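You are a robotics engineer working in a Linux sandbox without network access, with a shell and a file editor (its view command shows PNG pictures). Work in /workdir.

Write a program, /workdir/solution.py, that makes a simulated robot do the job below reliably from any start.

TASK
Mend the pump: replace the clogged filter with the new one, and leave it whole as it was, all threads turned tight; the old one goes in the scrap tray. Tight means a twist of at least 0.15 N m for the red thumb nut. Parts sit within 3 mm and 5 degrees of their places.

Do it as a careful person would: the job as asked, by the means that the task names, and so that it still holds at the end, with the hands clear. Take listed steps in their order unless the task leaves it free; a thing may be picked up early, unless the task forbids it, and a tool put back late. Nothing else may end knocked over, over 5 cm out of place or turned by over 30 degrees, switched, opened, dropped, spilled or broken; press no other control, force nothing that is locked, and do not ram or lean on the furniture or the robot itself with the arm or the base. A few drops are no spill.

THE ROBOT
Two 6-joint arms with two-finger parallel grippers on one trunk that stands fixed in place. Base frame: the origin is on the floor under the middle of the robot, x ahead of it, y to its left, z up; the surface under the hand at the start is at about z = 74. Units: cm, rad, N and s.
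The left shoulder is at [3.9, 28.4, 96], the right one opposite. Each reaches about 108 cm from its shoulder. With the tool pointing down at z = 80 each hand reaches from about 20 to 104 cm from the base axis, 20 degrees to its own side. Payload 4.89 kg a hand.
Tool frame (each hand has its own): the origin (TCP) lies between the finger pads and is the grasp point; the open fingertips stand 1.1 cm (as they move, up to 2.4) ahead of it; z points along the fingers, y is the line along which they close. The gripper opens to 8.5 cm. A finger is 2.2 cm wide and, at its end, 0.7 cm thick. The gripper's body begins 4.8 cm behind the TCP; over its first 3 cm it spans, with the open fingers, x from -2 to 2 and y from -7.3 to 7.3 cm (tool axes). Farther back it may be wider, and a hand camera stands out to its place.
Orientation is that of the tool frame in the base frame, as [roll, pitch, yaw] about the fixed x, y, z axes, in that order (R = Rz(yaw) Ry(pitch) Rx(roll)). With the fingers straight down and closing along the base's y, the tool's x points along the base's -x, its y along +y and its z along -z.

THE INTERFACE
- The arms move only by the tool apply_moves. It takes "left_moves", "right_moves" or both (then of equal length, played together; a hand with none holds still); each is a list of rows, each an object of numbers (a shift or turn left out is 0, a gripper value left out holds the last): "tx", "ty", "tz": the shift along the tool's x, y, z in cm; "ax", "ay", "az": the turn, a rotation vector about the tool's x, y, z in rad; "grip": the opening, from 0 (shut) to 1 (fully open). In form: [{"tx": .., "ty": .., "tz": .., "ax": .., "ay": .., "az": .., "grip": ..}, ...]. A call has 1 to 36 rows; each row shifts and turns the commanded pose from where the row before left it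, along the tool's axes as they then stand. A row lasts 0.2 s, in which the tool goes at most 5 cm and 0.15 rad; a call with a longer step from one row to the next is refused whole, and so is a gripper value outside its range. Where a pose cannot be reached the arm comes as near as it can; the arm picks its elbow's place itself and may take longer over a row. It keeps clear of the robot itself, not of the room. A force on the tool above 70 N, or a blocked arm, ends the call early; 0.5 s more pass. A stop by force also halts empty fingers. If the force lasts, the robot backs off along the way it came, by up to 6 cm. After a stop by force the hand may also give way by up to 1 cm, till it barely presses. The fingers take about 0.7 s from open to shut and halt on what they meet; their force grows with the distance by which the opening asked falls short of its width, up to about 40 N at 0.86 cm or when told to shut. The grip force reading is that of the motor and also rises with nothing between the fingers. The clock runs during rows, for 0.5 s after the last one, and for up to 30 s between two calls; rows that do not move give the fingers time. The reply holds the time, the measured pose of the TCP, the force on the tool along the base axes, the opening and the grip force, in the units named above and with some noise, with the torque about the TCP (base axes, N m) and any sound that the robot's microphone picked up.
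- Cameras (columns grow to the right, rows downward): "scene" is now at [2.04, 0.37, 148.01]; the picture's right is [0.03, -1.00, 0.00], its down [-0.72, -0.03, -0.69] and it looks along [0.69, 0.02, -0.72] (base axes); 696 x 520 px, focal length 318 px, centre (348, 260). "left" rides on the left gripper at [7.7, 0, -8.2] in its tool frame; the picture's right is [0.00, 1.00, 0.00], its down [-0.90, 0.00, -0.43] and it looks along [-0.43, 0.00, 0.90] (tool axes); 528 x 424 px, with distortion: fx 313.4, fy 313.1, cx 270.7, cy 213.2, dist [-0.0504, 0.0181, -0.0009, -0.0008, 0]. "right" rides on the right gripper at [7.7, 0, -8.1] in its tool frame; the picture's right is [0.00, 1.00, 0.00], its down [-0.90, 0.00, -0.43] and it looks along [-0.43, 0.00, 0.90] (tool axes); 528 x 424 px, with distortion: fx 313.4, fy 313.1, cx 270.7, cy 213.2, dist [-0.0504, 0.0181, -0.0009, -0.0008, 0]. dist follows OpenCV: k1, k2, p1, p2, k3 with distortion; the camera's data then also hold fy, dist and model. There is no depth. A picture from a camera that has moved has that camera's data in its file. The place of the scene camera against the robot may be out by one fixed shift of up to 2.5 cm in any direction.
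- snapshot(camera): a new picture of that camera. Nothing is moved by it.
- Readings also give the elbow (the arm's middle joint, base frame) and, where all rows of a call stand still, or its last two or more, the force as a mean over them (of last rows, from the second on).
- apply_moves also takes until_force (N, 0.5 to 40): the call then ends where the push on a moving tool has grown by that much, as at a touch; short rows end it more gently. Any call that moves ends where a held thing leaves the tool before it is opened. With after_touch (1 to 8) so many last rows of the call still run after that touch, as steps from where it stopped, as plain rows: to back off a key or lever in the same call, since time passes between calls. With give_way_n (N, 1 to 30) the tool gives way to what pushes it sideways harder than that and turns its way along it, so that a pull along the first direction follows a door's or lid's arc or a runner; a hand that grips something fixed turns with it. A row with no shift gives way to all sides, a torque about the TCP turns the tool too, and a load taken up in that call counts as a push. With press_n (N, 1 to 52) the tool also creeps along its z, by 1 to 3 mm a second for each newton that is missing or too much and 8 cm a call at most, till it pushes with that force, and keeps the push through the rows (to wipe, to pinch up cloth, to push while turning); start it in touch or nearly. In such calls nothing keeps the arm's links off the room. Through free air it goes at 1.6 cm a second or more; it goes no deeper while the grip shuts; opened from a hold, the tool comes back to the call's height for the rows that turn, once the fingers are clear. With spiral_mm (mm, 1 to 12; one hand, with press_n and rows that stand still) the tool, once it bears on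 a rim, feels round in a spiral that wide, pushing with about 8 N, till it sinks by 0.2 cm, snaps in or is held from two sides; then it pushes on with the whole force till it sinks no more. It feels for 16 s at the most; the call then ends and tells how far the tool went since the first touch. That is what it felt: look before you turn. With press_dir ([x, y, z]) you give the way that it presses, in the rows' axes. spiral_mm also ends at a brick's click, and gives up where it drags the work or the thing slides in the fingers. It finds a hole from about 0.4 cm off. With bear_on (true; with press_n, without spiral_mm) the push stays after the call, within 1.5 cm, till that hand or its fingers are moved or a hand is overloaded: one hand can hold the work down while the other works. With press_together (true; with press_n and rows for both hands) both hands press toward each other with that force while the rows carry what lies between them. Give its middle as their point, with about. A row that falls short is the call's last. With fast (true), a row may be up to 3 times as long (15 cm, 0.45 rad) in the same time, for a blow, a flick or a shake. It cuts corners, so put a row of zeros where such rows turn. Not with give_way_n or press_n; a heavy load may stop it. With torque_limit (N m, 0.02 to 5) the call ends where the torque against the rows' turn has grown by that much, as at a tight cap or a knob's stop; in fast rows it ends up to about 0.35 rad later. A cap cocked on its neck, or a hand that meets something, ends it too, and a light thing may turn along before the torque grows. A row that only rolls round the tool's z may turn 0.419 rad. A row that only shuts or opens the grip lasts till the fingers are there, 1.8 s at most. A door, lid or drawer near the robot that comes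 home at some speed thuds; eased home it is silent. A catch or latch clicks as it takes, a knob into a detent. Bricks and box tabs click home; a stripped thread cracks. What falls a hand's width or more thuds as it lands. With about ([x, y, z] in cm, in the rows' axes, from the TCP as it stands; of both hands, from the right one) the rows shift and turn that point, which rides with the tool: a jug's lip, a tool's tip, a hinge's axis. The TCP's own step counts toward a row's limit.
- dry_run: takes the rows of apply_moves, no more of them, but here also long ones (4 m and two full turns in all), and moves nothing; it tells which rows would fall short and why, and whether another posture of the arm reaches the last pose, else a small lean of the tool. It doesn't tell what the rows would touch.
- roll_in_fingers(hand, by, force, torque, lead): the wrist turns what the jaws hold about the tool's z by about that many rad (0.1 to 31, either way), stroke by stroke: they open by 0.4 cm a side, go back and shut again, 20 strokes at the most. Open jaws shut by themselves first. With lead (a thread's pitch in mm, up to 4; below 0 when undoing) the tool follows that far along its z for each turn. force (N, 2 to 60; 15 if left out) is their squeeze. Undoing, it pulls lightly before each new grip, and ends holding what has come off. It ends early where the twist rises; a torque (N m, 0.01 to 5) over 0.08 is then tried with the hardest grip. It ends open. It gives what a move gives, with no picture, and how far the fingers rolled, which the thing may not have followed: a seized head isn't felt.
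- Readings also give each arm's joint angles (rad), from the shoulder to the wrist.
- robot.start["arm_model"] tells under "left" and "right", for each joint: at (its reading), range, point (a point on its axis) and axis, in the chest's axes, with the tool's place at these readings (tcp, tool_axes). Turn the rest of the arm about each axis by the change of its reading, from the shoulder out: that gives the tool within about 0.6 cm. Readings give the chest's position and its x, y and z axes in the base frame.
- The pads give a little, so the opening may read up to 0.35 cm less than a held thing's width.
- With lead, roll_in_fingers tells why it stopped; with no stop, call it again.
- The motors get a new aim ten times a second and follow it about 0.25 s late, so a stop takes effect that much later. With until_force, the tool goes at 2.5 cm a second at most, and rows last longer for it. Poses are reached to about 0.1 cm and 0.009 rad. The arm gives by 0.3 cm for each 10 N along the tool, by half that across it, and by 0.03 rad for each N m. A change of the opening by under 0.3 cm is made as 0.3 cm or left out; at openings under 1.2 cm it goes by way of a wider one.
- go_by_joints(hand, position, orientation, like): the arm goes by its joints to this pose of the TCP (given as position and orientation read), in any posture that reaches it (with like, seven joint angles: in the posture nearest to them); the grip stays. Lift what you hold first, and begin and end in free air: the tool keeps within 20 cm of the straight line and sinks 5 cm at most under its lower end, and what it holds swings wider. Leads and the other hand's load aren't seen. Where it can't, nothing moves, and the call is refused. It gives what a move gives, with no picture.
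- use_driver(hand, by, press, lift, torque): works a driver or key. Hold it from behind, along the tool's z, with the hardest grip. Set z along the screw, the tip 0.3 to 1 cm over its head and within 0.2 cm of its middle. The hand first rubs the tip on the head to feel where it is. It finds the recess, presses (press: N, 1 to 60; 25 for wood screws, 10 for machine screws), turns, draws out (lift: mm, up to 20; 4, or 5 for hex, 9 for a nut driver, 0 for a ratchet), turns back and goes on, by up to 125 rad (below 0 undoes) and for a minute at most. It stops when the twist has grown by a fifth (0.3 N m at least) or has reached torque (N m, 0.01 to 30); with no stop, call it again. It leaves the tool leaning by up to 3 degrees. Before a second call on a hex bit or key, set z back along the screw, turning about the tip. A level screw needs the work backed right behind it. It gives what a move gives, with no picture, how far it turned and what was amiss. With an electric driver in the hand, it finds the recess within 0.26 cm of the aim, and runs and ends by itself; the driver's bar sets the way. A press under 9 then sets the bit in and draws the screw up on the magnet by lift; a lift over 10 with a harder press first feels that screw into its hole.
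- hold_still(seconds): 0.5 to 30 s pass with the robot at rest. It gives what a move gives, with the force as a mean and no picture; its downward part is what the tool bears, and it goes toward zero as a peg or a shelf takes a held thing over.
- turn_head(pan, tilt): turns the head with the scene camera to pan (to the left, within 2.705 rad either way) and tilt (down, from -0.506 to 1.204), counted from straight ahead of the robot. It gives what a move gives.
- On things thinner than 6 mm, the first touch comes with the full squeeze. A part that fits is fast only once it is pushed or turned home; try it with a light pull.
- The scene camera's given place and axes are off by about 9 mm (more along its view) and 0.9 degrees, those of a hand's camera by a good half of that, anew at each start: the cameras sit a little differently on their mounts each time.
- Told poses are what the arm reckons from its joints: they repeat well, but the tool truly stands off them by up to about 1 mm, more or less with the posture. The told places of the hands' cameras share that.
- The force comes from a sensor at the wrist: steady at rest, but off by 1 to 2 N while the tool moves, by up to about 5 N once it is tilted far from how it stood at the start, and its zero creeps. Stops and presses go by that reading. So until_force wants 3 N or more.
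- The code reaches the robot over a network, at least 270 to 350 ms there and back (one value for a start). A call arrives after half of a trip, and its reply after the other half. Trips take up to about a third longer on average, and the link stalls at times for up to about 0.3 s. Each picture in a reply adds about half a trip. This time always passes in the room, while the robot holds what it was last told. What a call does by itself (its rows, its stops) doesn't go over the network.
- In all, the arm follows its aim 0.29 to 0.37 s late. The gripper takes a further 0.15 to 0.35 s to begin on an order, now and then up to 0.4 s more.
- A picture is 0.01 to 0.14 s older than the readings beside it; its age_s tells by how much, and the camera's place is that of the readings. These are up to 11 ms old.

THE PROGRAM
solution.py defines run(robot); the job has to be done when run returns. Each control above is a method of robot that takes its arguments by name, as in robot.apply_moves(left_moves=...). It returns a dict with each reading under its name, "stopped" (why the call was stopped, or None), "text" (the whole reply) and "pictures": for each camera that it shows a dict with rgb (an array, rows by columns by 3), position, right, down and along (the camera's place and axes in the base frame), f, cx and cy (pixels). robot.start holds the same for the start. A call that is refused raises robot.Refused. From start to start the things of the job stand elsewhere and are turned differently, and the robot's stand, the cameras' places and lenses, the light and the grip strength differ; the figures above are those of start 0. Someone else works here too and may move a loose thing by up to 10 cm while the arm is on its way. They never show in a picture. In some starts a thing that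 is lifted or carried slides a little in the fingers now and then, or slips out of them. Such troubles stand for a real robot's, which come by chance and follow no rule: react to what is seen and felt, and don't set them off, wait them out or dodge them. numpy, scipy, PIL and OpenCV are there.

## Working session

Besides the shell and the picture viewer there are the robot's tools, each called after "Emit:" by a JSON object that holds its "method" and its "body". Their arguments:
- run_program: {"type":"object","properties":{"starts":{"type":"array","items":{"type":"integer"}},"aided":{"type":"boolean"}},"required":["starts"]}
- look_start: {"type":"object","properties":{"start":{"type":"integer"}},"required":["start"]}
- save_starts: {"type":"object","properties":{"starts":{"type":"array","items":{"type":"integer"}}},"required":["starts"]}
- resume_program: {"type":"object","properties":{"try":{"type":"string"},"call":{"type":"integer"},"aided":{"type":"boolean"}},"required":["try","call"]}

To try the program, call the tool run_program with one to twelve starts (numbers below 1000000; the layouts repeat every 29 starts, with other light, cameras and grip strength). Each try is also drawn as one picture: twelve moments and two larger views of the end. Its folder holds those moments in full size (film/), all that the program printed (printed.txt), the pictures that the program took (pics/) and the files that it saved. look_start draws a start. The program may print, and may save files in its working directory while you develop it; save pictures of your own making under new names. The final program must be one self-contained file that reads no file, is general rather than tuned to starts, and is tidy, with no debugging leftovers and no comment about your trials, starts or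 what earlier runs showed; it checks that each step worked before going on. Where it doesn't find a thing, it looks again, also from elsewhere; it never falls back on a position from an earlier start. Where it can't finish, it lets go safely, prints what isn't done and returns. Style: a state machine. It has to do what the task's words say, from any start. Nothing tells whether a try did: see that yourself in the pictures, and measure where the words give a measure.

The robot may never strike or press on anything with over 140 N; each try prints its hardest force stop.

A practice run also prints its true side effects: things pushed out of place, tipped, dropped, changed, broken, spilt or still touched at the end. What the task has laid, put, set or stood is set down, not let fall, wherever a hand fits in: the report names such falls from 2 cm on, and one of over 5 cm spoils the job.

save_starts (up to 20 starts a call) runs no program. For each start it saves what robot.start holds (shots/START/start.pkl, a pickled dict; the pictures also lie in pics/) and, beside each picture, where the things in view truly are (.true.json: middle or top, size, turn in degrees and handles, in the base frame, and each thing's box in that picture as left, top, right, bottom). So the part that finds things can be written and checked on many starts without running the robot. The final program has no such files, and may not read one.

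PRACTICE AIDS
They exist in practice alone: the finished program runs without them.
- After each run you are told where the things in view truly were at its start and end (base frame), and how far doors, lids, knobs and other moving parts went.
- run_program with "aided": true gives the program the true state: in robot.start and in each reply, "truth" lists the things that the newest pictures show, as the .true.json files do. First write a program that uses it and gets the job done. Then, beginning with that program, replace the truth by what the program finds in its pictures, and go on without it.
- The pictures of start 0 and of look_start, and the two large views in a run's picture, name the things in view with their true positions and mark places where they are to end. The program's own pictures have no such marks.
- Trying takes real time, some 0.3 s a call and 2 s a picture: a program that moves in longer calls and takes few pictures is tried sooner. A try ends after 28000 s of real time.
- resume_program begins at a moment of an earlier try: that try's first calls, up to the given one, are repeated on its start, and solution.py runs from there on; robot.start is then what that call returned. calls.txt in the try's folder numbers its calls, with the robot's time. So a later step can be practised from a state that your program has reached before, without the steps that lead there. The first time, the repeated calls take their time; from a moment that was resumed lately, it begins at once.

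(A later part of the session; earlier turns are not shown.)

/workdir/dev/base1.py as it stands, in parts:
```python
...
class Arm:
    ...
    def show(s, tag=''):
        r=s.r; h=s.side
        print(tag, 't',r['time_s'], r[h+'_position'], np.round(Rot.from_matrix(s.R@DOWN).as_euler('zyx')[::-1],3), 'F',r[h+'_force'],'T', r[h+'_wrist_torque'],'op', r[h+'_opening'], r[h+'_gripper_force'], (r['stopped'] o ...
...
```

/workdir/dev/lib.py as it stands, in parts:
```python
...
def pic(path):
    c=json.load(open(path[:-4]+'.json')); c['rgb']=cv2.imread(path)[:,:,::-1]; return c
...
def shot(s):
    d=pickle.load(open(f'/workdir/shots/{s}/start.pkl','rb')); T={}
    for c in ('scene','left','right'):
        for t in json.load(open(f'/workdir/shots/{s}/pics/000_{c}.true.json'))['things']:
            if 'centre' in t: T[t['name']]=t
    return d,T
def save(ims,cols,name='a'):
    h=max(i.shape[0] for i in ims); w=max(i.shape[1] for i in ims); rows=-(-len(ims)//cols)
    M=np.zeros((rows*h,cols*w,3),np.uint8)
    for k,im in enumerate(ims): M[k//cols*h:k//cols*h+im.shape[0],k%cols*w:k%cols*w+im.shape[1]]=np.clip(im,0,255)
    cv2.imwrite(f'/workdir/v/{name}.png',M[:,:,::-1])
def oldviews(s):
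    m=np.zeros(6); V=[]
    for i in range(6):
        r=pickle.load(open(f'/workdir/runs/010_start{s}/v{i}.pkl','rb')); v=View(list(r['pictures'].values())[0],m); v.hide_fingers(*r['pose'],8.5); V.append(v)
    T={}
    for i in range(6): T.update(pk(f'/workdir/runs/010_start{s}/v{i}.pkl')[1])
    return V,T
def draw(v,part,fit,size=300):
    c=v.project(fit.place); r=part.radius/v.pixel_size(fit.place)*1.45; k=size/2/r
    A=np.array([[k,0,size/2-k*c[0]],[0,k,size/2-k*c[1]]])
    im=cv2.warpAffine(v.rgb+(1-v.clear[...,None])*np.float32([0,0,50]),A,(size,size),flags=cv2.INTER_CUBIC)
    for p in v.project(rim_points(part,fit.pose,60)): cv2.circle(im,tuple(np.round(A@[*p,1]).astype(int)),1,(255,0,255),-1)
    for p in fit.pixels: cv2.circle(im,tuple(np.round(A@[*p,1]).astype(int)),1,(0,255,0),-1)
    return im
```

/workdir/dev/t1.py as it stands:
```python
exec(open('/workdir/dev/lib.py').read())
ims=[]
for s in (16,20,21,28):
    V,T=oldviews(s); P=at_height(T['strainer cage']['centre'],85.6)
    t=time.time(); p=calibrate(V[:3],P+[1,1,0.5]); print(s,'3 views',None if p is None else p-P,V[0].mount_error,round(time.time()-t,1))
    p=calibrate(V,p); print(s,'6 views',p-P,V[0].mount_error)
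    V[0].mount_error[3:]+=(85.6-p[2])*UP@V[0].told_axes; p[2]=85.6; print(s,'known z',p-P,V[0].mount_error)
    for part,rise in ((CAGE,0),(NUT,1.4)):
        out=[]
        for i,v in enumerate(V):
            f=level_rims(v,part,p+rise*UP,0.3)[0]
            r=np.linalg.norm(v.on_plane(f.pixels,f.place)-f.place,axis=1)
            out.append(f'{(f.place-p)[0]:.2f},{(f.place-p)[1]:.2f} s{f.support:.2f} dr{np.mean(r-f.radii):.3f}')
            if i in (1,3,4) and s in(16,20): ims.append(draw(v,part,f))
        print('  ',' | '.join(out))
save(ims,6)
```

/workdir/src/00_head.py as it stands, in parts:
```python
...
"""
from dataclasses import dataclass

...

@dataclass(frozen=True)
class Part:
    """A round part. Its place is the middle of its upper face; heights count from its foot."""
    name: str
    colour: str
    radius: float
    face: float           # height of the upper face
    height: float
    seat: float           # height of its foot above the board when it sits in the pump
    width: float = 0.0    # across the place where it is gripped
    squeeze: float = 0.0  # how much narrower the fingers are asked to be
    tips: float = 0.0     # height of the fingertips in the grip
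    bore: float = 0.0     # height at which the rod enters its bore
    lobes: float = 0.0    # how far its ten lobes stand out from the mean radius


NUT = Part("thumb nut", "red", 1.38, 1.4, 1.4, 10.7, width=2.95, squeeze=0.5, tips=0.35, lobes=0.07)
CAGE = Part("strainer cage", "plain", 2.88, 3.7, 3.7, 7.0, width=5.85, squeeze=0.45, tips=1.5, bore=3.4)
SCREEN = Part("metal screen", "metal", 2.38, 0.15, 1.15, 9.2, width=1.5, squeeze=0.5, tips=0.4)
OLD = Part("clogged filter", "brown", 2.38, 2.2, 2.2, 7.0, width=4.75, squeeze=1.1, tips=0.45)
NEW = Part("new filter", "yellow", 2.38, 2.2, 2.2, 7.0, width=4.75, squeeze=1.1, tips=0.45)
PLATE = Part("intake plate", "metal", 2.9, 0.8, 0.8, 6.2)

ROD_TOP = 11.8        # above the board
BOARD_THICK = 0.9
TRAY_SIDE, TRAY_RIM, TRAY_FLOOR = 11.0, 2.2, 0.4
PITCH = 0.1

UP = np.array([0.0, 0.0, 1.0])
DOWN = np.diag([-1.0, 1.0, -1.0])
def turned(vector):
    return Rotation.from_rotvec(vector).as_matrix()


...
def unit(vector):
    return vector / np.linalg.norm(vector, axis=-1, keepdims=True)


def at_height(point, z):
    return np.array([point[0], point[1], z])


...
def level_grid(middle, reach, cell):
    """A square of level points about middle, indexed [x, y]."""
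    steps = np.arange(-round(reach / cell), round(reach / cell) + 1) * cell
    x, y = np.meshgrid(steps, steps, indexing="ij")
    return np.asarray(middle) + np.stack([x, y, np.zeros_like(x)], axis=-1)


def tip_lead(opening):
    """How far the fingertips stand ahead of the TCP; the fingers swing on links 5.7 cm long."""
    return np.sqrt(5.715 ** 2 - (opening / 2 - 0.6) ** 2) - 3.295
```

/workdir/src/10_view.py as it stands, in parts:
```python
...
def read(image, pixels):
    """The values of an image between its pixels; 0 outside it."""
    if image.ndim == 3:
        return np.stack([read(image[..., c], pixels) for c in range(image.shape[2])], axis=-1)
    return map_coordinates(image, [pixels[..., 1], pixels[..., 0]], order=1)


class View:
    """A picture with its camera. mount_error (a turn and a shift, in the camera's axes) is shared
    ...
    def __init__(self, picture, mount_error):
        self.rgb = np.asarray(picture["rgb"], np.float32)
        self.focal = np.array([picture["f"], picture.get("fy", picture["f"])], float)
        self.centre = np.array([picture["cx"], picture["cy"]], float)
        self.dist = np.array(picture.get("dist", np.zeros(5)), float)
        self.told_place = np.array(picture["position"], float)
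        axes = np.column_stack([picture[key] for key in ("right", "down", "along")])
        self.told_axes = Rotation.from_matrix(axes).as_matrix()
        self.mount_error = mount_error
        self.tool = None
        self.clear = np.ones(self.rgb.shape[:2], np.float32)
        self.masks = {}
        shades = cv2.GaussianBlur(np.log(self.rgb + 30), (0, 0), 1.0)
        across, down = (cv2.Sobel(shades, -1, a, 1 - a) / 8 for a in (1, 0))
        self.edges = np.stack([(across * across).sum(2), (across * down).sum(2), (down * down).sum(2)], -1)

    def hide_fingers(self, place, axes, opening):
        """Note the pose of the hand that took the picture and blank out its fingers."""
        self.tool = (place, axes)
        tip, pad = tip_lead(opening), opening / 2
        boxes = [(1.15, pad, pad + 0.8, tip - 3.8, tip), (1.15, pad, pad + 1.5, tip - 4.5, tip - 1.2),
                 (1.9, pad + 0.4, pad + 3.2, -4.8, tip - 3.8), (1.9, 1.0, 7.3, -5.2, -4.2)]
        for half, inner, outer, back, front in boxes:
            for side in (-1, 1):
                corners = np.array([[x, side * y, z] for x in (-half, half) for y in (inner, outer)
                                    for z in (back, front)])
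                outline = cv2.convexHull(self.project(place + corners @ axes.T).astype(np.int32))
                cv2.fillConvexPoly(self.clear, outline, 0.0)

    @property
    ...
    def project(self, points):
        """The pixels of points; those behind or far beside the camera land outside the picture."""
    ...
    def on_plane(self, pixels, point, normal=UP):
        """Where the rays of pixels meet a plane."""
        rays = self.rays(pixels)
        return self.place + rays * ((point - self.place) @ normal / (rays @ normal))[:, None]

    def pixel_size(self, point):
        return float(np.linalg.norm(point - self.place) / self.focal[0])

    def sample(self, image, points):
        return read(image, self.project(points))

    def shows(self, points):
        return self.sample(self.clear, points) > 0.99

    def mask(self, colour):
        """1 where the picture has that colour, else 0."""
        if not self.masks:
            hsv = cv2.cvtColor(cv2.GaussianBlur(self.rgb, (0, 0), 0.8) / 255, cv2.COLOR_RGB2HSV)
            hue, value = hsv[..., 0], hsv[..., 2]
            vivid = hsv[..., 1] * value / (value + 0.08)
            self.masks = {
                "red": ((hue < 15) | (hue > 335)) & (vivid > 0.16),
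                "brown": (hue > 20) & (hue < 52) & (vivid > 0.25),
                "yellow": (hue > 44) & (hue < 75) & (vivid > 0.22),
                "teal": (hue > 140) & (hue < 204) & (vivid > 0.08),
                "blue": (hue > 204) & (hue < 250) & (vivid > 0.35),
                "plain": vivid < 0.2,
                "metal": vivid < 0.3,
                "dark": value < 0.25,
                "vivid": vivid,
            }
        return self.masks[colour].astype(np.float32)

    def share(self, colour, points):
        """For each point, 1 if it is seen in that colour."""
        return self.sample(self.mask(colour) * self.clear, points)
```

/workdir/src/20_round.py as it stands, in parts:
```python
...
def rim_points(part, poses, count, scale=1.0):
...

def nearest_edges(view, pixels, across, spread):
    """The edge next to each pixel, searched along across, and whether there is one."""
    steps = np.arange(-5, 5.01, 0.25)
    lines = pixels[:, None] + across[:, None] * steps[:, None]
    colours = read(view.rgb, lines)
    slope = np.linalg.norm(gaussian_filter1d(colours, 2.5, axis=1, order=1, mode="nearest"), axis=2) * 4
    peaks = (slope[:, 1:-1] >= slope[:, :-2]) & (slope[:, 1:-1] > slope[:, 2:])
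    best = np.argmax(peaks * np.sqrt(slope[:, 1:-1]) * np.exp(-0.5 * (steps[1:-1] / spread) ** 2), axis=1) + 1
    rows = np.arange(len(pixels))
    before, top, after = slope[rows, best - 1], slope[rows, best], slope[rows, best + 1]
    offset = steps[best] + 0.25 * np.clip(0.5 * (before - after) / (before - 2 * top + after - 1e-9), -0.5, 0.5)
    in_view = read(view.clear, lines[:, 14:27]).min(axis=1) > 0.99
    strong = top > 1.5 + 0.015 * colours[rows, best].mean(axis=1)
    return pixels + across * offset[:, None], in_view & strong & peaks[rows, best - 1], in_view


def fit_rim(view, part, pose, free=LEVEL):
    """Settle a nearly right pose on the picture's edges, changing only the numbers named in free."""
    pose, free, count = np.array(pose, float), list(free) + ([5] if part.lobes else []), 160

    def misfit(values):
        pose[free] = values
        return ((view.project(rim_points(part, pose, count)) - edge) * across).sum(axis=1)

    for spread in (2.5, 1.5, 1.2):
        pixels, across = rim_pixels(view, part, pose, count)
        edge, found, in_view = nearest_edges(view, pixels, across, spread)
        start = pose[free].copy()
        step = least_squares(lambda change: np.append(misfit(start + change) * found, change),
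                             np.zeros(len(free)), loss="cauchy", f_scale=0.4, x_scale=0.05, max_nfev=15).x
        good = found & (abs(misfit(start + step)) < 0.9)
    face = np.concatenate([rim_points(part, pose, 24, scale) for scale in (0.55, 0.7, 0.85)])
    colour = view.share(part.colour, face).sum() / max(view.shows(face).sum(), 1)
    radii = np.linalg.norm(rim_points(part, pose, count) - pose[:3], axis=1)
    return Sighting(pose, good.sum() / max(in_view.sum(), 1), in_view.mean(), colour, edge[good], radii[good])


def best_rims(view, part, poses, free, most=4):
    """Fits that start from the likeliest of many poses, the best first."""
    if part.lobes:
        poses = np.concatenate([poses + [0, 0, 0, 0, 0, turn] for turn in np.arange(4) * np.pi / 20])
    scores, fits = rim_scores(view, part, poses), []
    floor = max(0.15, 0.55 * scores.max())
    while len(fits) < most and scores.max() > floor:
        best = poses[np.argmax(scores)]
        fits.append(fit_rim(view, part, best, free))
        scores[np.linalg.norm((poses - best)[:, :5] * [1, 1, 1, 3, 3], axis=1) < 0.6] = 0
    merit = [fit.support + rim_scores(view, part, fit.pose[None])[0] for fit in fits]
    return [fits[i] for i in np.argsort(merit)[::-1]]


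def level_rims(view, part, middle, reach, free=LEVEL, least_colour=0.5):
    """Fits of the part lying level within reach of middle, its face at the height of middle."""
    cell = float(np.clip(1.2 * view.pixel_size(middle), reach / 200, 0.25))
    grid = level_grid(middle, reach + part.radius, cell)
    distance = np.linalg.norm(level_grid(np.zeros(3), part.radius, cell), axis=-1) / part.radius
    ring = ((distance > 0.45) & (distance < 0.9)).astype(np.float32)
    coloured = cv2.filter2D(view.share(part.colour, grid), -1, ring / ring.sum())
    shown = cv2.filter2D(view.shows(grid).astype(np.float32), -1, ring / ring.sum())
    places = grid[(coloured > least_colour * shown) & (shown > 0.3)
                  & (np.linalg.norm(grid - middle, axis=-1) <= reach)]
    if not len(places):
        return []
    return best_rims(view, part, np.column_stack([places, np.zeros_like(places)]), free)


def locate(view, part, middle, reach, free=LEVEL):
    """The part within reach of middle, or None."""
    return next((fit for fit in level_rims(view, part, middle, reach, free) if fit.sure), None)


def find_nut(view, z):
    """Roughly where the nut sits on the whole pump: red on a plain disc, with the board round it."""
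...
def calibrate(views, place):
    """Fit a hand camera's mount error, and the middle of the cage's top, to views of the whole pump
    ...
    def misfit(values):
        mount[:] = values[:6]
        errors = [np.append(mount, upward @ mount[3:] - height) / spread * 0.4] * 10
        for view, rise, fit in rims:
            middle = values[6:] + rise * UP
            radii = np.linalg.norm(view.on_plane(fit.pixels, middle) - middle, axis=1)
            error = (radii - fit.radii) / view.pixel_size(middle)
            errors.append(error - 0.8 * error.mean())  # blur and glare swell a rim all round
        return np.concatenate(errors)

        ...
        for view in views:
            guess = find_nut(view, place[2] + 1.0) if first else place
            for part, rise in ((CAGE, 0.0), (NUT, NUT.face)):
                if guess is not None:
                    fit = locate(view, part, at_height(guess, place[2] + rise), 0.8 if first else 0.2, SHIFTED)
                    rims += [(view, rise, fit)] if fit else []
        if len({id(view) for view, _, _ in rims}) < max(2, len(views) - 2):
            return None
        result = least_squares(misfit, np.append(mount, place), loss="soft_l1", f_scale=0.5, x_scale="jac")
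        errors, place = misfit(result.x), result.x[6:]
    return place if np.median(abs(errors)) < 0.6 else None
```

View /workdir/v/a.png

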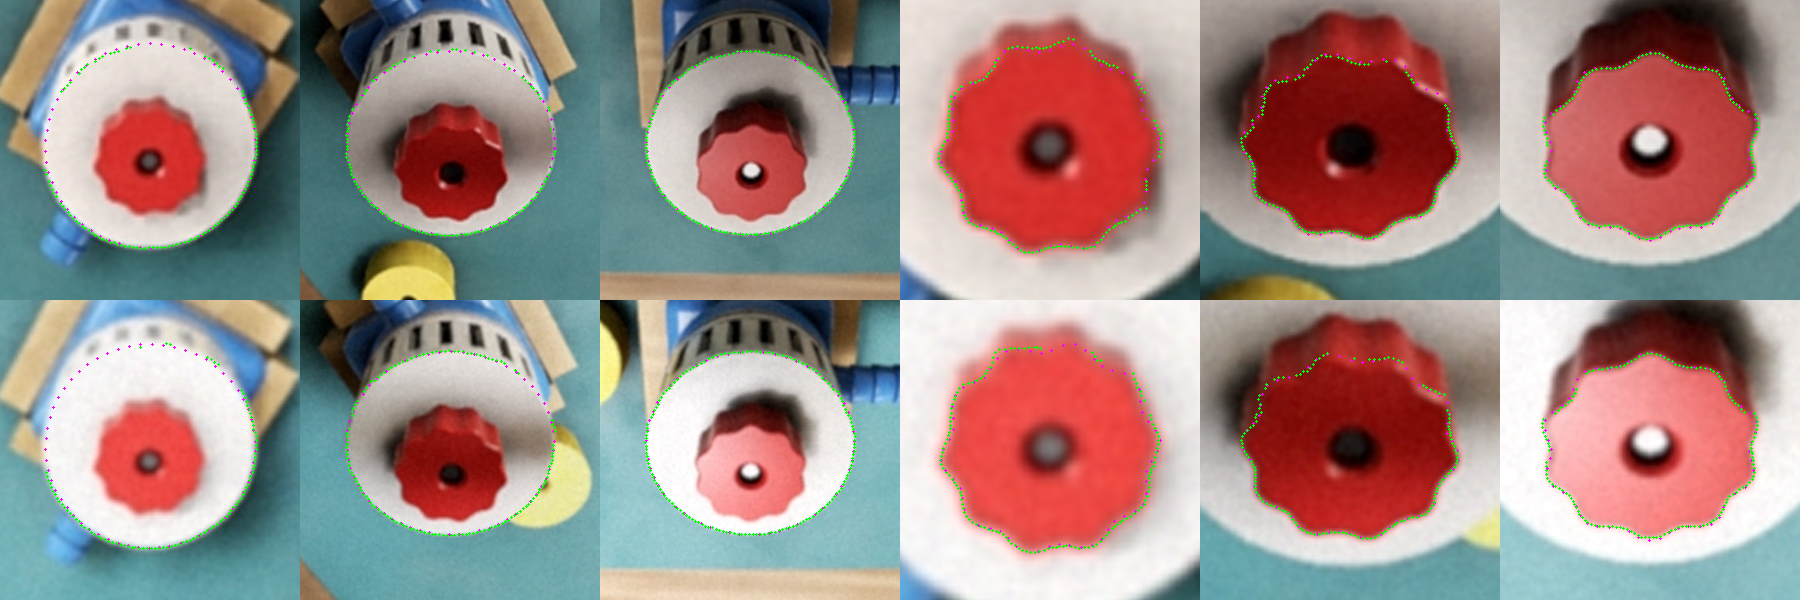

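```bash
cd /workdir; python3 - <<'E'
s=open('src/00_head.py').read()
a=s.index('@dataclass(frozen=True)'); b=s.index('ROD_TOP')
s=s[:a]+'''@dataclass(frozen=True)
class Part:
    """A round part. Its place is the middle of its upper face; heights count from its foot."""
    name: str
    colour: str
    radius: float
    face: float           # height of the upper face
    height: float
    seat: float           # height of its foot above the board when it sits in the pump
    rings: tuple = ()     # further circles that show on it: radius and height above the face
    lobes: float = 0.0    # how far its ten lobes stand out from the mean radius
    width: float = 0.0    # across the place where it is gripped
    squeeze: float = 0.0  # how much narrower the fingers are asked to be
    tips: float = 0.0     # height of the fingertips in the grip
    bore: float = 0.0     # height at which the rod enters its bore


NUT = Part("thumb nut", "red", 1.38, 1.4, 1.4, 10.7, rings=((0.3, -0.12),), lobes=0.07,
           width=2.95, squeeze=0.5, tips=0.35)
CAGE = Part("strainer cage", "plain", 2.89, 3.7, 3.7, 7.0, rings=((0.36, 0.0),),
            width=5.85, squeeze=0.45, tips=1.5, bore=3.4)
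SCREEN = Part("metal screen", "metal", 2.38, 0.15, 1.15, 9.2, rings=((0.7, 1.0), (0.36, 1.0)),
              width=1.5, squeeze=0.5, tips=0.4)
OLD = Part("clogged filter", "brown", 2.35, 2.2, 2.2, 7.0, rings=((0.38, -0.17),),
           width=4.75, squeeze=1.1, tips=0.45)
NEW = replace(OLD, name="new filter", colour="yellow")
PLATE = Part("intake plate", "metal", 2.9, 0.5, 0.5, 6.5)

'''+s[b:]
s=s.replace('import dataclass','import dataclass, replace\nfrom functools import lru_cache')
open('src/00_head.py','w').write(s)

s=open('src/20_round.py').read()
a=s.index('# A rim'); b=s.index('def nearest_edges')
s=s[:a]+'''# A part's pose is six numbers: x, y, z, the x and y of its axis, and the turn of its lobes.

LEVEL, SHIFTED, FREE = (0, 1), (0, 1, 2), (0, 1, 2, 3, 4)
TOP_RIM, FOOT_RIM, RING = range(3)


@dataclass
class Sighting:
    pose: np.ndarray
    support: float        # the share of the outline in view that lies on an edge
    in_view: float        # the share of the outline that is in view
    colour: float         # the share of the face that has the part's colour
    edge: np.ndarray      # for each point of the outline the edge's pixel,
    across: np.ndarray    # the direction across the edge
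    good: np.ndarray      # and whether the two agree

    @property
    def place(self):
        return self.pose[:3].copy()

    @property
    def axis(self):
        return unit(np.array([self.pose[3], self.pose[4], 1.0]))

    @property
    def tilt(self):
        return float(np.arccos(self.axis[2]))

    @property
    def sure(self):
        return self.support > 0.55 and self.in_view > 0.35 and self.colour > 0.55


@lru_cache(maxsize=None)
def outline(part, count):
    """Points on a part's circles, as rows of angle, radius, height, lobe depth and kind."""
    circles = [(count, part.radius, 0.0, part.lobes, TOP_RIM)]
    if part.face > 1:
        circles.append((count, part.radius, -part.face, part.lobes, FOOT_RIM))
    circles += [(count // 5, radius, rise, 0.0, RING) for radius, rise in part.rings]
    return np.array([(2 * np.pi * i / n, *rest) for n, *rest in circles for i in range(n)]).T


def outline_points(part, poses, count, advance=0.0):
    """The outline's points at these poses, and the directions outward from the axis."""
    angles, radii, rises, lobes, _ = outline(part, count)
    angles, poses = angles + advance, np.asarray(poses, float)[..., None, :]
    axis = unit(np.concatenate([poses[..., 3:5], np.ones_like(poses[..., :1])], axis=-1))
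    first = unit(np.cross([0.0, 1.0, 0.0], axis))
    outward = first * np.cos(angles)[:, None] + np.cross(axis, first) * np.sin(angles)[:, None]
    radii = radii + lobes * np.cos(10 * (angles - poses[..., 5]))
    return poses[..., :3] + outward * radii[..., None] + axis * rises[:, None], outward


def outline_pixels(view, part, poses, count):
    """The outline in the picture, the directions across it, and which points face the camera."""
    points, outward = outline_points(part, poses, count)
    pixels = view.project(points)
    along = unit(view.project(outline_points(part, poses, count, 0.01)[0]) - pixels + 1e-12)
    return pixels, along[..., ::-1] * [1, -1], ((view.place - points) * outward).sum(axis=-1) > 0


def outline_scores(view, part, poses):
    """For each pose, how well the picture's edges follow the outline."""
    count, scores, edges = 45 if part.lobes else 30, [], view.edges * view.clear[..., None]
    kinds = outline(part, count)[4]
    for some in np.array_split(poses, len(poses) // 3000 + 1):
        pixels, across, facing = outline_pixels(view, part, some, count)
        xx, xy, yy = np.moveaxis(read(edges, pixels), -1, 0)
        u, v = np.moveaxis(across, -1, 0)
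        crossing = xx * u * u + 2 * xy * u * v + yy * v * v
        edge = np.maximum(np.sqrt(abs(crossing)) - 2 * np.sqrt(abs(xx + yy - crossing)), 0)
        scores.append(np.average(edge / (edge + 0.06), axis=1, weights=facing | (kinds != FOOT_RIM)))
    return np.concatenate(scores)


'''+s[b:]
a=s.index('def fit_rim'); b=s.index('def level_rims')
s=s[:a]+'''def fit_outline(view, part, pose, free=LEVEL):
    """Settle a nearly right pose on the picture's edges, changing only the numbers named in free."""
    pose, free = np.array(pose, float), list(free) + ([5] if part.lobes else [])
    kinds = outline(part, FINE)[4]

    def misfit(values):
        pose[free] = values
        return ((view.project(outline_points(part, pose, FINE)[0]) - edge) * across).sum(axis=1)

    for spread in (2.5, 1.5, 1.2):
        pixels, across, facing = outline_pixels(view, part, pose, FINE)
        edge, found, in_view = nearest_edges(view, pixels, across, spread)
        found &= facing | (kinds != FOOT_RIM)
        start = pose[free].copy()
        step = least_squares(lambda change: np.append(misfit(start + change) * found, change),
                             np.zeros(len(free)), loss="cauchy", f_scale=0.4, x_scale=0.05, max_nfev=15).x
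        good = found & (abs(misfit(start + step)) < 1.0)
    # The near half of the top rim lies between two faces of one colour and need not show.
    expected = np.choose(kinds.astype(int), [good | ~facing, facing, True])
    rim = outline_points(part, pose, 30)[0][:30] - pose[:3]
    face = pose[:3] + np.concatenate([rim * scale for scale in (0.55, 0.7, 0.85)])
    colour = view.share(part.colour, face).sum() / max(view.shows(face).sum(), 1)
    return Sighting(pose, good.sum() / max((in_view & expected).sum(), 1), in_view[expected].mean(), colour,
                    edge, across, good)


def best_fits(view, part, poses, free, most=4):
    """Fits that start from the likeliest of many poses, the best first."""
    if part.lobes:
        poses = np.concatenate([poses + [0, 0, 0, 0, 0, turn] for turn in np.arange(4) * np.pi / 20])
    scores, fits = outline_scores(view, part, poses), []
    floor = max(0.1, 0.6 * scores.max())
    while len(fits) < most and scores.max() > floor:
        best = poses[np.argmax(scores)]
        fits.append(fit_outline(view, part, best, free))
        scores[np.linalg.norm((poses - best)[:, :5] * [1, 1, 1, 3, 3], axis=1) < 0.5] = 0
    merit = [fit.support + outline_scores(view, part, fit.pose[None])[0] for fit in fits]
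    return [fits[i] for i in np.argsort(merit)[::-1]]


'''+s[b:]
s=s.replace("TOP_RIM, FOOT_RIM, RING = range(3)\n","TOP_RIM, FOOT_RIM, RING = range(3)\nFINE = 150  # points on a rim in a fit\n")
s=s.replace('level_rims','level_fits').replace('best_rims','best_fits')
a=s.index('        for view, rise, fit in rims:'); b=s.index('        result = least_squares(misfit, np.append')
s=s[:a]+'''        for view, part, rise, fit in fits:
            points = outline_points(part, np.append(values[6:] + rise * UP, fit.pose[3:]), FINE)[0]
            error = ((view.project(points) - fit.edge) * fit.across).sum(axis=1)[fit.good]
            errors.append(error - 0.8 * error.mean())  # blur and glare swell an outline all round
        return np.concatenate(errors)

    for first in (True, False):
        fits = []
        for view in views:
            guess = find_nut(view, place[2] + 1.0) if first else place
            for part, rise in ((replace(CAGE, rings=(), face=0.0), 0.0), (NUT, NUT.face)):
                if guess is not None:
                    fit = locate(view, part, at_height(guess, place[2] + rise), 0.8 if first else 0.2, SHIFTED)
                    fits += [(view, part, rise, fit)] if fit else []
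        if len({id(entry[0]) for entry in fits}) < max(2, len(views) - 2):
            return None
'''+s[b:]
s+='''def find_held(view, part):
    """The part between the fingers, where it can have slid along the pads or swung, or None."""
    place, axes = view.tool
    ahead = tip_lead(part.width - part.squeeze / 2) + part.tips - part.face
    slides = [(x, y, ahead + z, swing) for x in np.arange(-0.9, 0.91, 0.1) for y in (-0.08, 0.08)
              for z in np.arange(-0.6, 1.21, 0.3) for swing in np.arange(-0.36, 0.37, 0.09)]
    slides = np.array(slides)
    normals = np.outer(np.sin(slides[:, 3]), axes[:, 0]) - np.outer(np.cos(slides[:, 3]), axes[:, 2])
    poses = np.column_stack([place + slides[:, :3] @ axes.T, normals[:, :2] / normals[:, 2:], 0 * slides[:, 0]])
    for fit in best_fits(view, part, poses, FREE):
        x, y, z = (fit.place - place) @ axes
        if fit.sure and abs(x) < 1.5 and abs(y) < 0.6 and abs(z - ahead) < 1.8:
            return fit
    return None


'''
open('src/20_round.py','w').write(s)
s=open('dev/lib.py').read()
s=s.replace("v.project(rim_points(part,fit.pose,60))","v.project(outline_points(part,fit.pose,60)[0])").replace("in fit.pixels","in fit.edge[fit.good]")
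s+='''
def resid(v,part,f):
    e=((f.edge-v.project(outline_points(part,f.pose,FINE)[0]))*f.across).sum(1)*v.pixel_size(f.place); o=outline(part,FINE); out=''
    key=o[1]*10+o[2]
    for k in sorted(set(key),reverse=True):
        m=(key==k)&f.good; out+=f' [{m.sum()} {e[m].mean() if m.any() else 0:.3f}]'
    return out
'''
open('dev/lib.py','w').write(s)
s=open('dev/t1.py').read()
s=s.replace('level_rims','level_fits').replace("            r=np.linalg.norm(v.on_plane(f.pixels,f.place)-f.place,axis=1)\n","").replace(" dr{np.mean(r-f.radii):.3f}","")
open('dev/t1.py','w').write(s)
E
python3 dev/t1.py | grep -v "3 views\|6 views"
cat > dev/t2.py <<'E'
exec(open('/workdir/dev/lib.py').read())
m=np.zeros(6)
def V(f,op):
    v=View(pic(f'/workdir/runs/{f}_right.png'),m)
    C=np.array([[0,1,0],[-.9026,0,-.4305],[-.4305,0,.9026]]).T
    R=v.told_axes@C.T; v.hide_fingers(v.told_place-R@[7.72,0,-8.22],R,op); return v
A='007_start0/pics/'
obs=[(A+'069',4.2,NUT,[75.47,-2,87.6]),(A+'073',4.2,NUT,[75.47,-2,87.6]),(A+'089',7.5,CAGE,[75.47,-2,85.6]),(A+'093',7.5,CAGE,[75.47,-2,85.6]),(A+'086',4.2,NUT,[84.08,-12.02,76.3]),(A+'106',7.5,CAGE,[82.08,-22,78.6])]
F=[(V(f,op),p,np.array(c)) for f,op,p,c in obs]
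for it in range(2):
    fits=[(v,p,c,level_fits(v,p,c,1.2,SHIFTED)[0]) for v,p,c in F]
    def mis(x):
        m[:]=x; return np.concatenate([x*[100,100,100,1,1,1]]+[((v.project(outline_points(p,np.append(c,f.pose[3:]),FINE)[0])-f.edge)*f.across).sum(1)[f.good] for v,p,c,f in fits])
    mis(least_squares(mis,m.copy(),loss='soft_l1').x); print(m)
ims=[]
for f,op,p,c in obs[1:]+[(A+'109',3,SCREEN,[75.47,-2,84.25]),(A+'126',3,SCREEN,[74.07,-14.02,75.05]),(A+'129',6.5,OLD,[75.47,-2,84.1]),(A+'145',6,OLD,[69.42,18.5,77.5]),(A+'149',8.5,PLATE,[75.47,-2,81.9])]:
    v=V(f,op); t=time.time(); g=level_fits(v,p,np.array(c),2)[0]; g2=fit_outline(v,p,g.pose,FREE)
    print(f[-3:],p.name,g.place-c,f'{g.support:.2f} {g.in_view:.2f} {g.colour:.2f}',resid(v,p,g),(g2.pose[:5]-[*c,0,0]),round(time.time()-t,1)); ims.append(draw(v,p,g))
ims=ims[3:]
for f,op,p in [(A+'079',2.95,NUT),(A+'099',5.88,CAGE),(A+'118',1.6,SCREEN),(A+'138',4.37,OLD)]:
    v=V(f,op); t=time.time(); g=find_held(v,p)
    if g: print('held',p.name,(g.place-v.tool[0])@v.tool[1],g.pose[2:5],f'{g.support:.2f} {g.in_view:.2f} {g.colour:.2f}',resid(v,p,g),round(time.time()-t,1)); ims.append(draw(v,p,g))
    else: print('not found',p.name)
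save(ims,6)
E
python3 dev/t2.py
```

```text
16 known z [0.013 0.035 0.   ] [-0.007 -0.012  0.009 -0.357  0.337 -0.716]
   -0.04,0.00 s0.90 | 0.05,-0.02 s0.67 | 0.09,0.07 s0.66 | 0.03,0.00 s0.80 | 0.01,0.01 s0.89 | 0.06,-0.03 s0.73
   -0.00,-0.00 s0.88 | -0.02,0.02 s0.94 | -0.00,0.02 s0.91 | -0.03,-0.01 s0.98 | -0.00,-0.00 s0.91 | 0.01,-0.02 s0.97
20 known z [-0.025  0.017  0.   ] [ 0.006 -0.001 -0.007 -0.207  0.181 -0.291]
   -0.06,-0.01 s0.81 | 0.07,-0.07 s0.64 | 0.09,0.05 s0.63 | -0.02,0.04 s0.77 | 0.01,0.01 s0.84 | -0.03,-0.03 s0.61
   0.01,-0.00 s0.85 | -0.00,0.00 s0.97 | -0.01,-0.01 s0.86 | -0.01,0.02 s0.94 | 0.01,0.00 s0.90 | -0.01,-0.01 s1.00
21 known z [ 0.012 -0.05   0.   ] [-0.007 -0.004  0.01   0.657 -0.369 -0.166]
   -0.08,-0.02 s0.67 | 0.05,-0.06 s0.63 | 0.06,0.04 s0.67 | 0.07,0.03 s0.60 | 0.00,-0.02 s0.87 | -0.01,-0.05 s0.58
   -0.03,0.01 s0.93 | -0.01,0.01 s0.95 | -0.01,0.00 s0.91 | -0.00,0.00 s0.94 | 0.00,-0.01 s0.89 | -0.01,-0.01 s0.91
28 known z [-0.039  0.015  0.   ] [ 0.002  0.011 -0.009 -0.139  0.019  1.721]
   -0.14,0.03 s0.62 | -0.06,0.01 s0.68 | 0.06,0.02 s0.57 | 0.03,-0.01 s0.74 | -0.01,0.06 s0.59 | 0.02,-0.01 s0.77
   -0.01,-0.01 s1.00 | -0.04,0.02 s0.83 | 0.01,0.00 s0.85 | -0.00,-0.01 s0.95 | 0.02,-0.00 s0.93 | -0.00,-0.01 s0.91
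[0.038 0.003 0.003 0.328 0.309 1.083]
[ 0.011  0.003 -0.004  0.323 -0.127  1.126]
073 thumb nut [0.009 0.008 0.   ] 0.86 1.00 1.00  [141 0.005] [49 -0.018] [18 -0.018] [-0.076  0.016  0.108  0.029 -0.   ] 0.8
089 strainer cage [0.002 0.021 0.   ] 0.83 1.00 1.00  [141 -0.020] [27 0.016] [27 -0.003] [-0.074  0.023  0.165  0.015  0.002] 0.2
093 strainer cage [0.017 0.002 0.   ] 0.76 1.00 1.00  [147 0.009] [9 0.019] [24 -0.013] [-0.031 -0.003  0.052  0.016 -0.001] 0.3
086 thumb nut [-0.016  0.013  0.   ] 0.96 1.00 1.00  [145 -0.005] [61 -0.025] [30 -0.031] [-0.124  0.011  0.223  0.02   0.001] 0.3
106 strainer cage [-0.002 -0.018  0.   ] 0.91 1.00 1.00  [148 -0.012] [36 0.009] [30 0.001] [-0.056 -0.015  0.108  0.014  0.002] 0.2
109 metal screen [-0.012 -0.025  0.   ] 0.90 0.94 1.01  [137 0.006] [11 -0.013] [29 0.004] [ 0.075 -0.021 -0.165 -0.031  0.004] 0.2
126 metal screen [-0.041 -0.041  0.   ] 0.90 1.00 1.00  [150 0.012] [10 -0.028] [29 0.017] [ 0.024 -0.041 -0.136 -0.016  0.006] 0.1
129 clogged filter [-0.055  0.004  0.   ] 0.89 1.00 0.97  [140 -0.000] [52 -0.020] [21 -0.020] [-0.085  0.013  0.094  0.023 -0.005] 0.1
145 clogged filter [-0.053 -0.015  0.   ] 0.89 1.00 1.00  [147 0.001] [34 -0.027] [30 -0.007] [-0.112  0.007  0.139  0.027 -0.002] 0.1
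149 intake plate [-0.097 -0.003  0.   ] 0.64 1.00 1.00  [96 -0.017] [-0.148  0.006  0.202 -0.01   0.004] 0.1
held thumb nut [0.048 0.046 1.044] [92.008  0.026  0.   ] 0.95 0.86 1.00  [108 0.001] [61 -0.001] [20 -0.023] 0.5
held strainer cage [-0.074  0.04   0.012] [92.962 -0.011  0.   ] 0.87 0.85 1.00  [103 -0.000] [33 0.007] [29 -0.007] 0.3
held metal screen [0.092 0.044 2.595] [90.436 -0.014 -0.   ] 0.88 0.68 0.94  [78 -0.002] [14 -0.024] [30 0.009] 0.2
held clogged filter [0.16  0.125 0.787] [92.225 -0.218  0.059] 0.84 0.77 1.01  [70 -0.000] [50 -0.001] [9 -0.001] 0.3
```

View /workdir/v/a.png

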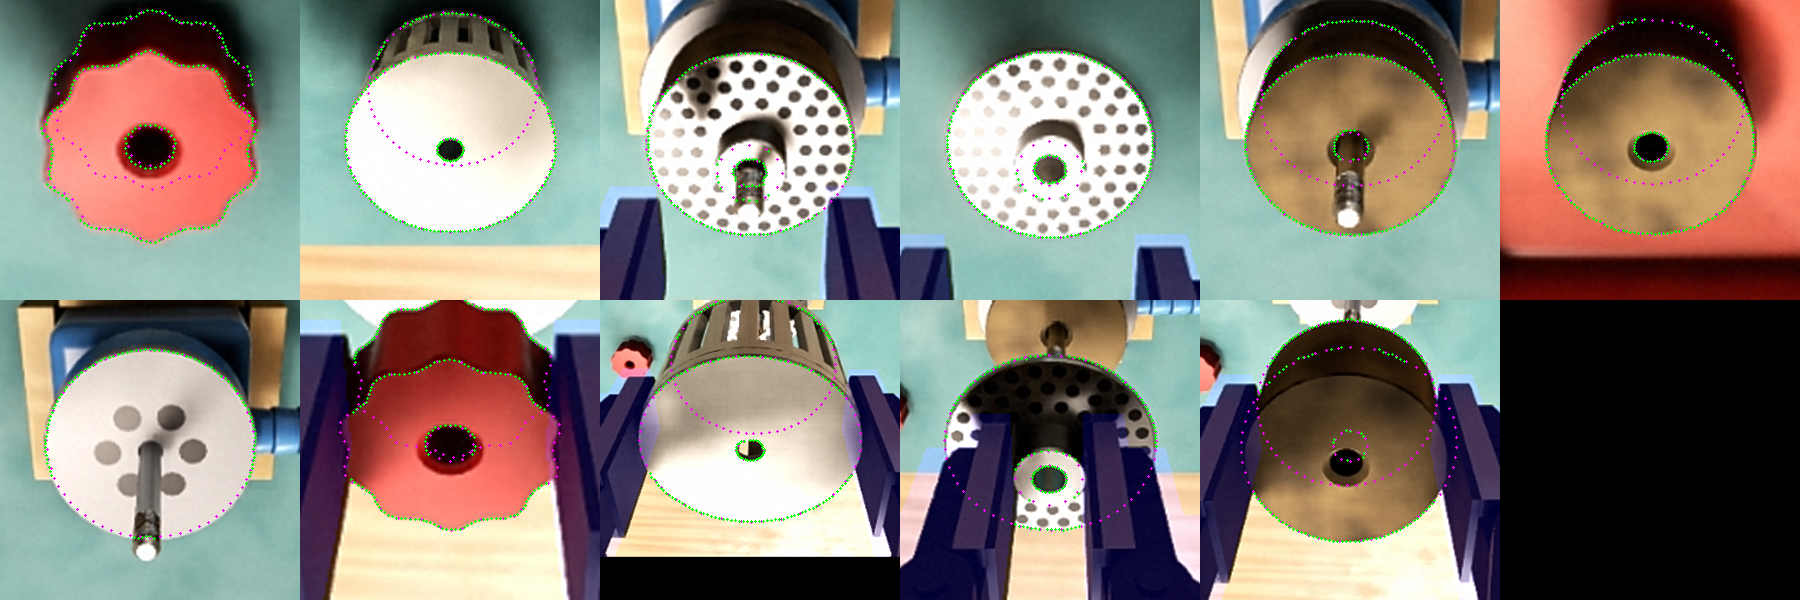

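```bash
cd /workdir
python3 - <<'E'
s=open('src/00_head.py').read()
s=s.replace("    bore: float = 0.0     # height at which the rod enters its bore\n","    bore: float = 0.0     # height at which the rod enters its bore\n    soft: bool = False\n    squash: tuple = (0.0, 0.0, 0.0)  # which way, and by what share, a grip has flattened it\n")
s=s.replace("((0.7, 1.0), (0.36, 1.0))","((0.76, 1.0), (0.36, 1.0))").replace("squeeze=1.1, tips=0.45)","squeeze=1.1, tips=0.45, soft=True)").replace('"metal", 2.9,','"metal", 2.97,').replace("rings=((0.3, -0.12),)","rings=((0.28, -0.12),)").replace("((0.38, -0.17),)","((0.37, -0.17),)")
open('src/00_head.py','w').write(s)
s=open('src/20_round.py').read()
s=s.replace('''    radii = radii + lobes * np.cos(10 * (angles - poses[..., 5]))
    return poses[..., :3] + outward * radii[..., None] + axis * rises[:, None], outward
''','''    reach = outward * (radii + lobes * np.cos(10 * (angles - poses[..., 5])))[..., None]
    if any(part.squash):
        reach -= (reach @ unit(np.array(part.squash)))[..., None] * part.squash
    return poses[..., :3] + reach + axis * rises[:, None], outward
''')
open('src/20_round.py','w').write(s)
s=open('src/10_view.py').read()
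s=s.replace('''                outline = cv2.convexHull(self.project(place + corners @ axes.T).astype(np.int32))
                cv2.fillConvexPoly(self.clear, outline, 0.0)
''','''                self.hide(place + corners @ axes.T)

    def hide(self, points):
        """Blank out a convex body, given by points on it."""
        ahead = points[(points - self.place) @ self.axes[:, 2] > 0.5]
        if len(ahead) > 2:
            cv2.fillConvexPoly(self.clear, cv2.convexHull(self.project(ahead).astype(np.int32)), 0.0)

    def without(self, bodies):
        """A copy in which those bodies are blanked out."""
        other = copy(self)
        other.clear = self.clear.copy()
        for points in bodies:
            other.hide(points)
        return other
''')
s=s.replace("self.masks = {\n","self.masks.update({\n").replace('''"vivid": vivid,
            }''','''"vivid": vivid,
            })''')
open('src/10_view.py','w').write(s)
s=open('src/00_head.py').read()
s=s.replace("from dataclasses","from copy import copy\nfrom dataclasses")
open('src/00_head.py','w').write(s)
E
cat > src/30_room.py <<'E'
# ---------------------------------------------------------------- finding the tray and the leaflet

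@dataclass
class Tray:
    floor: np.ndarray     # the middle of its floor
    yaw: float

    def points(self):
        along = np.linspace(-1, 1, 23)
        edge = np.column_stack([along, np.ones_like(along), 0 * along]) * (TRAY_SIDE / 2 - 0.2)
        rim = np.concatenate([edge @ turned((self.yaw + k * np.pi / 2) * UP).T for k in range(4)])
        return np.concatenate([self.floor + rim + rise * UP for rise in (0.8, TRAY_RIM - TRAY_FLOOR)])

    def holds(self, place, radius):
        return max(abs((place - self.floor) @ turned(self.yaw * UP))[:2]) < TRAY_SIDE / 2 - radius


def find_tray(views, middle, reach):
    """The red square within reach of middle, a place on the board, or None."""
    cell, half = 0.3, TRAY_SIDE / 2
    grid = level_grid(middle + 0.6 * TRAY_RIM * UP, reach + 2 * half, cell)
    shown = sum(view.shows(grid).astype(np.float32) for view in views)
    red = sum(view.share("red", grid) for view in views) / np.maximum(shown, 1)
    shown = np.minimum(shown, 1)
    best, best_score = None, 0.0
    for yaw in np.arange(0, np.pi / 2, np.pi / 30):
        out = abs(level_grid(np.zeros(3), 2 * half, cell) @ turned(yaw * UP)).max(axis=-1)
        inside, around = (band.astype(np.float32) / band.sum() for band in (out < half, abs(out - half - 1) < 0.8))
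        red_in, shown_in, red_around = (cv2.filter2D(image, -1, kernel)
                                        for image, kernel in ((red, inside), (shown, inside), (red, around)))
        score = (2 * red_in - shown_in - red_around) * (red_in > 0.4) * (red_in > 0.6 * shown_in) * (red_around < 0.3)
        score *= np.linalg.norm((grid - middle)[..., :2], axis=-1) < reach
        if score.max() > best_score:
            place = grid[np.unravel_index(score.argmax(), score.shape)]
            best, best_score = Tray(at_height(place, middle[2] + TRAY_FLOOR), yaw), score.max()
    return best


class Leaflet:
    """A sheet that leans back on a flat foot. In its own frame the origin is the middle of the
    sheet's lower edge, and x points the way that the sheet faces."""
    HALF_WIDTH, FOOT, TOP = 21.0, np.array([-19.3, 0.0, 0.0]), np.array([-15.1, 0.0, 26.4])

    def __init__(self, values, table):
        """values: x, y, the turn, and two small leans for when it has been stood on something."""
        self.axes = turned(values[2] * UP) @ turned([values[3], values[4], 0.0])
        self.origin = np.array([values[0], values[1], 0.0])
        self.origin[2] = table + 0.15 - self.panel(self.FOOT, [0, 1], [-1, 1])[:, 2].min()

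    def panel(self, end, shares, sides):
        """Points of the sheet (end is TOP) or the foot (FOOT), at shares of its length and half width."""
        local = np.outer(shares, end)[:, None] + np.outer(sides, [0.0, self.HALF_WIDTH, 0.0])
        return self.origin + local.reshape(-1, 3) @ self.axes.T

    def points(self):
        """The sheet, the foot and the ribs between them."""
        sides = np.linspace(-1, 1, 43)
        ribs = [self.panel(self.FOOT + share * (0.8 * self.TOP - self.FOOT), [0.6, 0.8, 1], [-0.6, 0.6])
                for share in np.linspace(0, 1, 12)]
        return np.concatenate([self.panel(self.TOP, np.linspace(0, 1, 31), sides),
                               self.panel(self.FOOT, np.linspace(0, 1, 20), sides), *ribs])


def find_leaflet(views, pump, table):
    """The leaflet near the pump, found as the one large colourless thing on the table, or None."""
    papers = []
    for view in views:
        known = view.clear * (1 - view.mask("dark") * (view.tool is not None))
        papers.append((np.clip((0.23 - view.mask("vivid")) / 0.1, -1, 1) * known, known))

    cell, shares = 1.5, (0.02, 0.15, 0.3, 0.5, 0.7, 0.95)
    grid = level_grid(at_height(pump, table), 75, cell)
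    layers = []
    for share in shares:
        seen = [view.sample(paper, grid + share * Leaflet.TOP[2] * UP) for view, (paper, _) in zip(views, papers)]
        layers.append(sum(np.minimum(value, 2 * value) for value in seen).astype(np.float32))
    starts = []
    for yaw in np.arange(0, 2 * np.pi, np.pi / 36):
        local = level_grid(np.zeros(3), 30, cell) @ turned(yaw * UP)
        within = abs(local[..., 1]) < Leaflet.HALF_WIDTH
        bands = [within & (abs(local[..., 0] - share * Leaflet.TOP[0] + 0.5) < 1) for share in shares]
        foot = within & (local[..., 0] < 0) & (local[..., 0] > Leaflet.FOOT[0])
        score = sum(cv2.filter2D(layer, -1, band.astype(np.float32) / band.sum())
                    for layer, band in zip(layers + layers[:1], bands + [foot]))
        score[np.linalg.norm((grid - pump)[..., :2], axis=-1) > 48] = -np.inf
        starts.append((score.max(), *grid[np.unravel_index(score.argmax(), score.shape)][:2], yaw, 0.0, 0.0))
    score, *values = max(starts)
    if score < 2.0:
        return None

    def mismatch(scaled, gap):
        """Low where paper lies just inside the leaflet's edges and something else just outside."""
        leaflet, along, sides = Leaflet(scaled * scale, table), np.linspace(0.03, 0.97, 24), np.linspace(-1, 1, 40)
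        pairs = []
        for step in (-gap, gap):
            ends = np.array([-1, 1]) * (1 + step / Leaflet.HALF_WIDTH)
            pairs.append(np.concatenate([
                leaflet.panel(Leaflet.TOP, along, ends), leaflet.panel(Leaflet.FOOT, along[::2], ends),
                leaflet.panel(Leaflet.TOP, [0, 1], sides) + np.repeat([leaflet.axes[:, 0], UP], 40, axis=0) * step,
                leaflet.panel(Leaflet.FOOT, [1], sides[::2]) - leaflet.axes[:, 0] * step]))
        total = 0.0
        for view, (paper, known) in zip(views, papers):
            pixels = view.project(np.array(pairs))
            inside, outside = read(paper, pixels)
            total += ((inside - outside) * read(known, pixels).min(axis=0)).sum() * (1.0 if view.tool else 0.4)
        return 3 * abs(scaled[3:]).sum() - total

    scale = np.array([1, 1, 0.05, 0.04, 0.04])
    values = np.array(values) / scale
    for gap in (3.0, 1.5, 0.7, 0.3):
        simplex = values + np.vstack([np.zeros(5), np.eye(5)]) * gap
        values = minimize(lambda v: sum(mismatch(v, gap * k) for k in (0.35, 1.0)), values, method="Nelder-Mead",
                          options={"initial_simplex": simplex, "xatol": 0.1 * gap, "fatol": 1, "maxfev": 150}).x
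    return Leaflet(values * scale, table)


E
cat >> dev/lib.py <<'E'
def startviews(d):
    V={c:View(p,np.zeros(6)) for c,p in d['pictures'].items()}
    for h in ('left','right'): V[h].hide_fingers(np.array(d[h+'_position']),Rotation.from_euler('xyz',d[h+'_orientation']).as_matrix(),8.5)
    return V
def leaf_err(L,T):
    if L is None or 'pump leaflet' not in T: return None if L is None else ('?',L.origin,np.degrees(np.arctan2(L.axes[1,0],L.axes[0,0])).round())
    t=T['pump leaflet']; c=L.origin+L.axes@[-9.65,0,13.1]
    return (c-t['centre']).round(1), round((np.degrees(np.arctan2(L.axes[1,0],L.axes[0,0]))+90-t['yaw']+180)%360-180,1), round(np.degrees(np.arccos(L.axes[2,2])),1)
E
cat > dev/t3.py <<'E'
exec(open('/workdir/dev/lib.py').read())
E=[]
for s in sorted(map(int,os.listdir('/workdir/shots'))):
    d,T=shot(s); V=startviews(d); P=np.array(T['strainer cage']['centre'])
    n=find_nut(V['scene'],86.5)
    if n is None: print(s,'no nut')
    else: E.append((n-P)[:2])
print(np.mean(E,0),np.std(E,0),np.abs(E).max(0))
ims=[]
for s in (16,20,21,28):
    V,T=oldviews(s); d,T0=shot(s); T={**T0,**T}; S=startviews(d); P=at_height(T['strainer cage']['centre'],85.6)
    p=calibrate(V[:3],P+[1,1,0]); V[0].mount_error[3:]+=(85.6-p[2])*UP@V[0].told_axes; p[2]=85.6
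    n=find_nut(S['scene'],86.5); S['scene'].mount_error[3:]+=(p+0.9*UP-n)@S['scene'].told_axes
    t=time.time(); L=find_leaflet(V[:3]+[S['scene']],p,74); print(s,leaf_err(L,T),round(time.time()-t,1))
    t=time.time(); tr=find_tray([v.without([L.points()]) for v in V[:3]],at_height(p,74.9),40); print('  tray',tr,T['scrap tray']['centre'],round(time.time()-t,1))
    for v in V[:3]+[S['scene']]:
        t=time.time(); w=v.without([L.points()]); F=level_fits(w,NEW,at_height(p,77.1),45)
        print('  new',[((f.place-T['new filter']['centre'])[:2].round(2),round(f.support,2),round(f.in_view,2),round(f.colour,2)) for f in F[:2]],round(time.time()-t,1))
        if s==21:
            im=v.rgb.copy()
            for q in v.project(L.points()[::2]): cv2.circle(im,tuple(q.round().astype(int)),1,(255,0,255),-1)
            ims.append(im[:424,:528])
save(ims[:2]+ims[3:],3)
E
python3 dev/t3.py | sed 's/np.float64//g; s/array//g'
```

```text
[ 7.119 -4.384] [33.29  27.185] [212.059 171.864]
16 (([-1.4, -1.8,  2. ]), (4.8), (5.7)) 0.8
  tray Tray(floor=([69.502, 13.767, 75.3  ]), yaw=(1.4660765716752366)) [69.5, 13.5, 76.0] 0.3
  new [(([0.15, 0.28]), (0.94), (1.0), (1.0))] 0.1
  new [(([0.04, 0.24]), (0.98), (1.0), (1.0))] 0.2
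  new [(([0.12, 0.17]), (0.99), (1.0), (1.0))] 0.1
  new [(([-0.12, -0.38]), (0.98), (1.0), (1.0)), (([-0.12, -0.38]), (0.98), (1.0), (1.0))] 0.3
20 (([0.2, 0.1, 0.3]), (0.2), (0.8)) 0.8
  tray Tray(floor=([69.473, 23.412, 75.3  ]), yaw=(1.4660765716752366)) [69.5, 23.5, 76.0] 0.3
  new [(([0.07, 0.1 ]), (0.96), (1.0), (1.0)), (([0.07, 0.1 ]), (0.96), (1.0), (1.0))] 0.1
  new [(([-0.03,  0.18]), (1.0), (1.0), (1.0))] 0.2
  new [(([-0.01, -0.03]), (0.84), (1.0), (0.98))] 0.1
  new [(([11.35, 41.76]), (0.77), (1.0), (0.4)), (([11.39, 41.77]), (0.77), (1.0), (0.39))] 0.3
21 (([-0. ,  0.2,  0.3]), (-0.4), (5.6)) 0.8
  tray Tray(floor=([64.596, 23.663, 75.3  ]), yaw=(1.4660765716752366)) [64.6, 23.5, 76.0] 0.3
  new [(([0.12, 0.02]), (0.83), (0.44), (1.0))] 0.1
  new [(([-0.1 ,  0.11]), (0.76), (0.57), (1.06))] 0.2
  new [(([-0.05, -0.18]), (0.69), (0.59), (0.94)), (([-0.05, -0.18]), (0.69), (0.59), (0.94))] 0.1
  new [(([-16.18,  48.29]), (0.72), (1.0), (0.5)), (([-16.15,  47.93]), (0.71), (1.0), (0.51))] 0.3
28 (([ 5.3, -1.2,  4.9]), (-100.2), (14.3)) 0.8
  tray Tray(floor=([ 81.06 , -13.368,  75.3  ]), yaw=(0.10471975511965977)) [80.5, -13.5, 76.0] 0.3
  new [(([-0.01,  0.25]), (0.91), (0.96), (1.0)), (([-0.01,  0.25]), (0.91), (0.96), (1.0))] 0.1
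  new [(([-0.25,  0.28]), (0.91), (1.0), (1.0)), (([-0.25,  0.28]), (0.91), (1.0), (1.0))] 0.1
  new [(([-0.18,  0.08]), (0.81), (1.0), (1.0))] 0.2
  new [(([  2.95, -38.1 ]), (0.64), (1.0), (0.73)), (([ -0.67, -42.62]), (0.62), (1.0), (0.31))] 0.3
```

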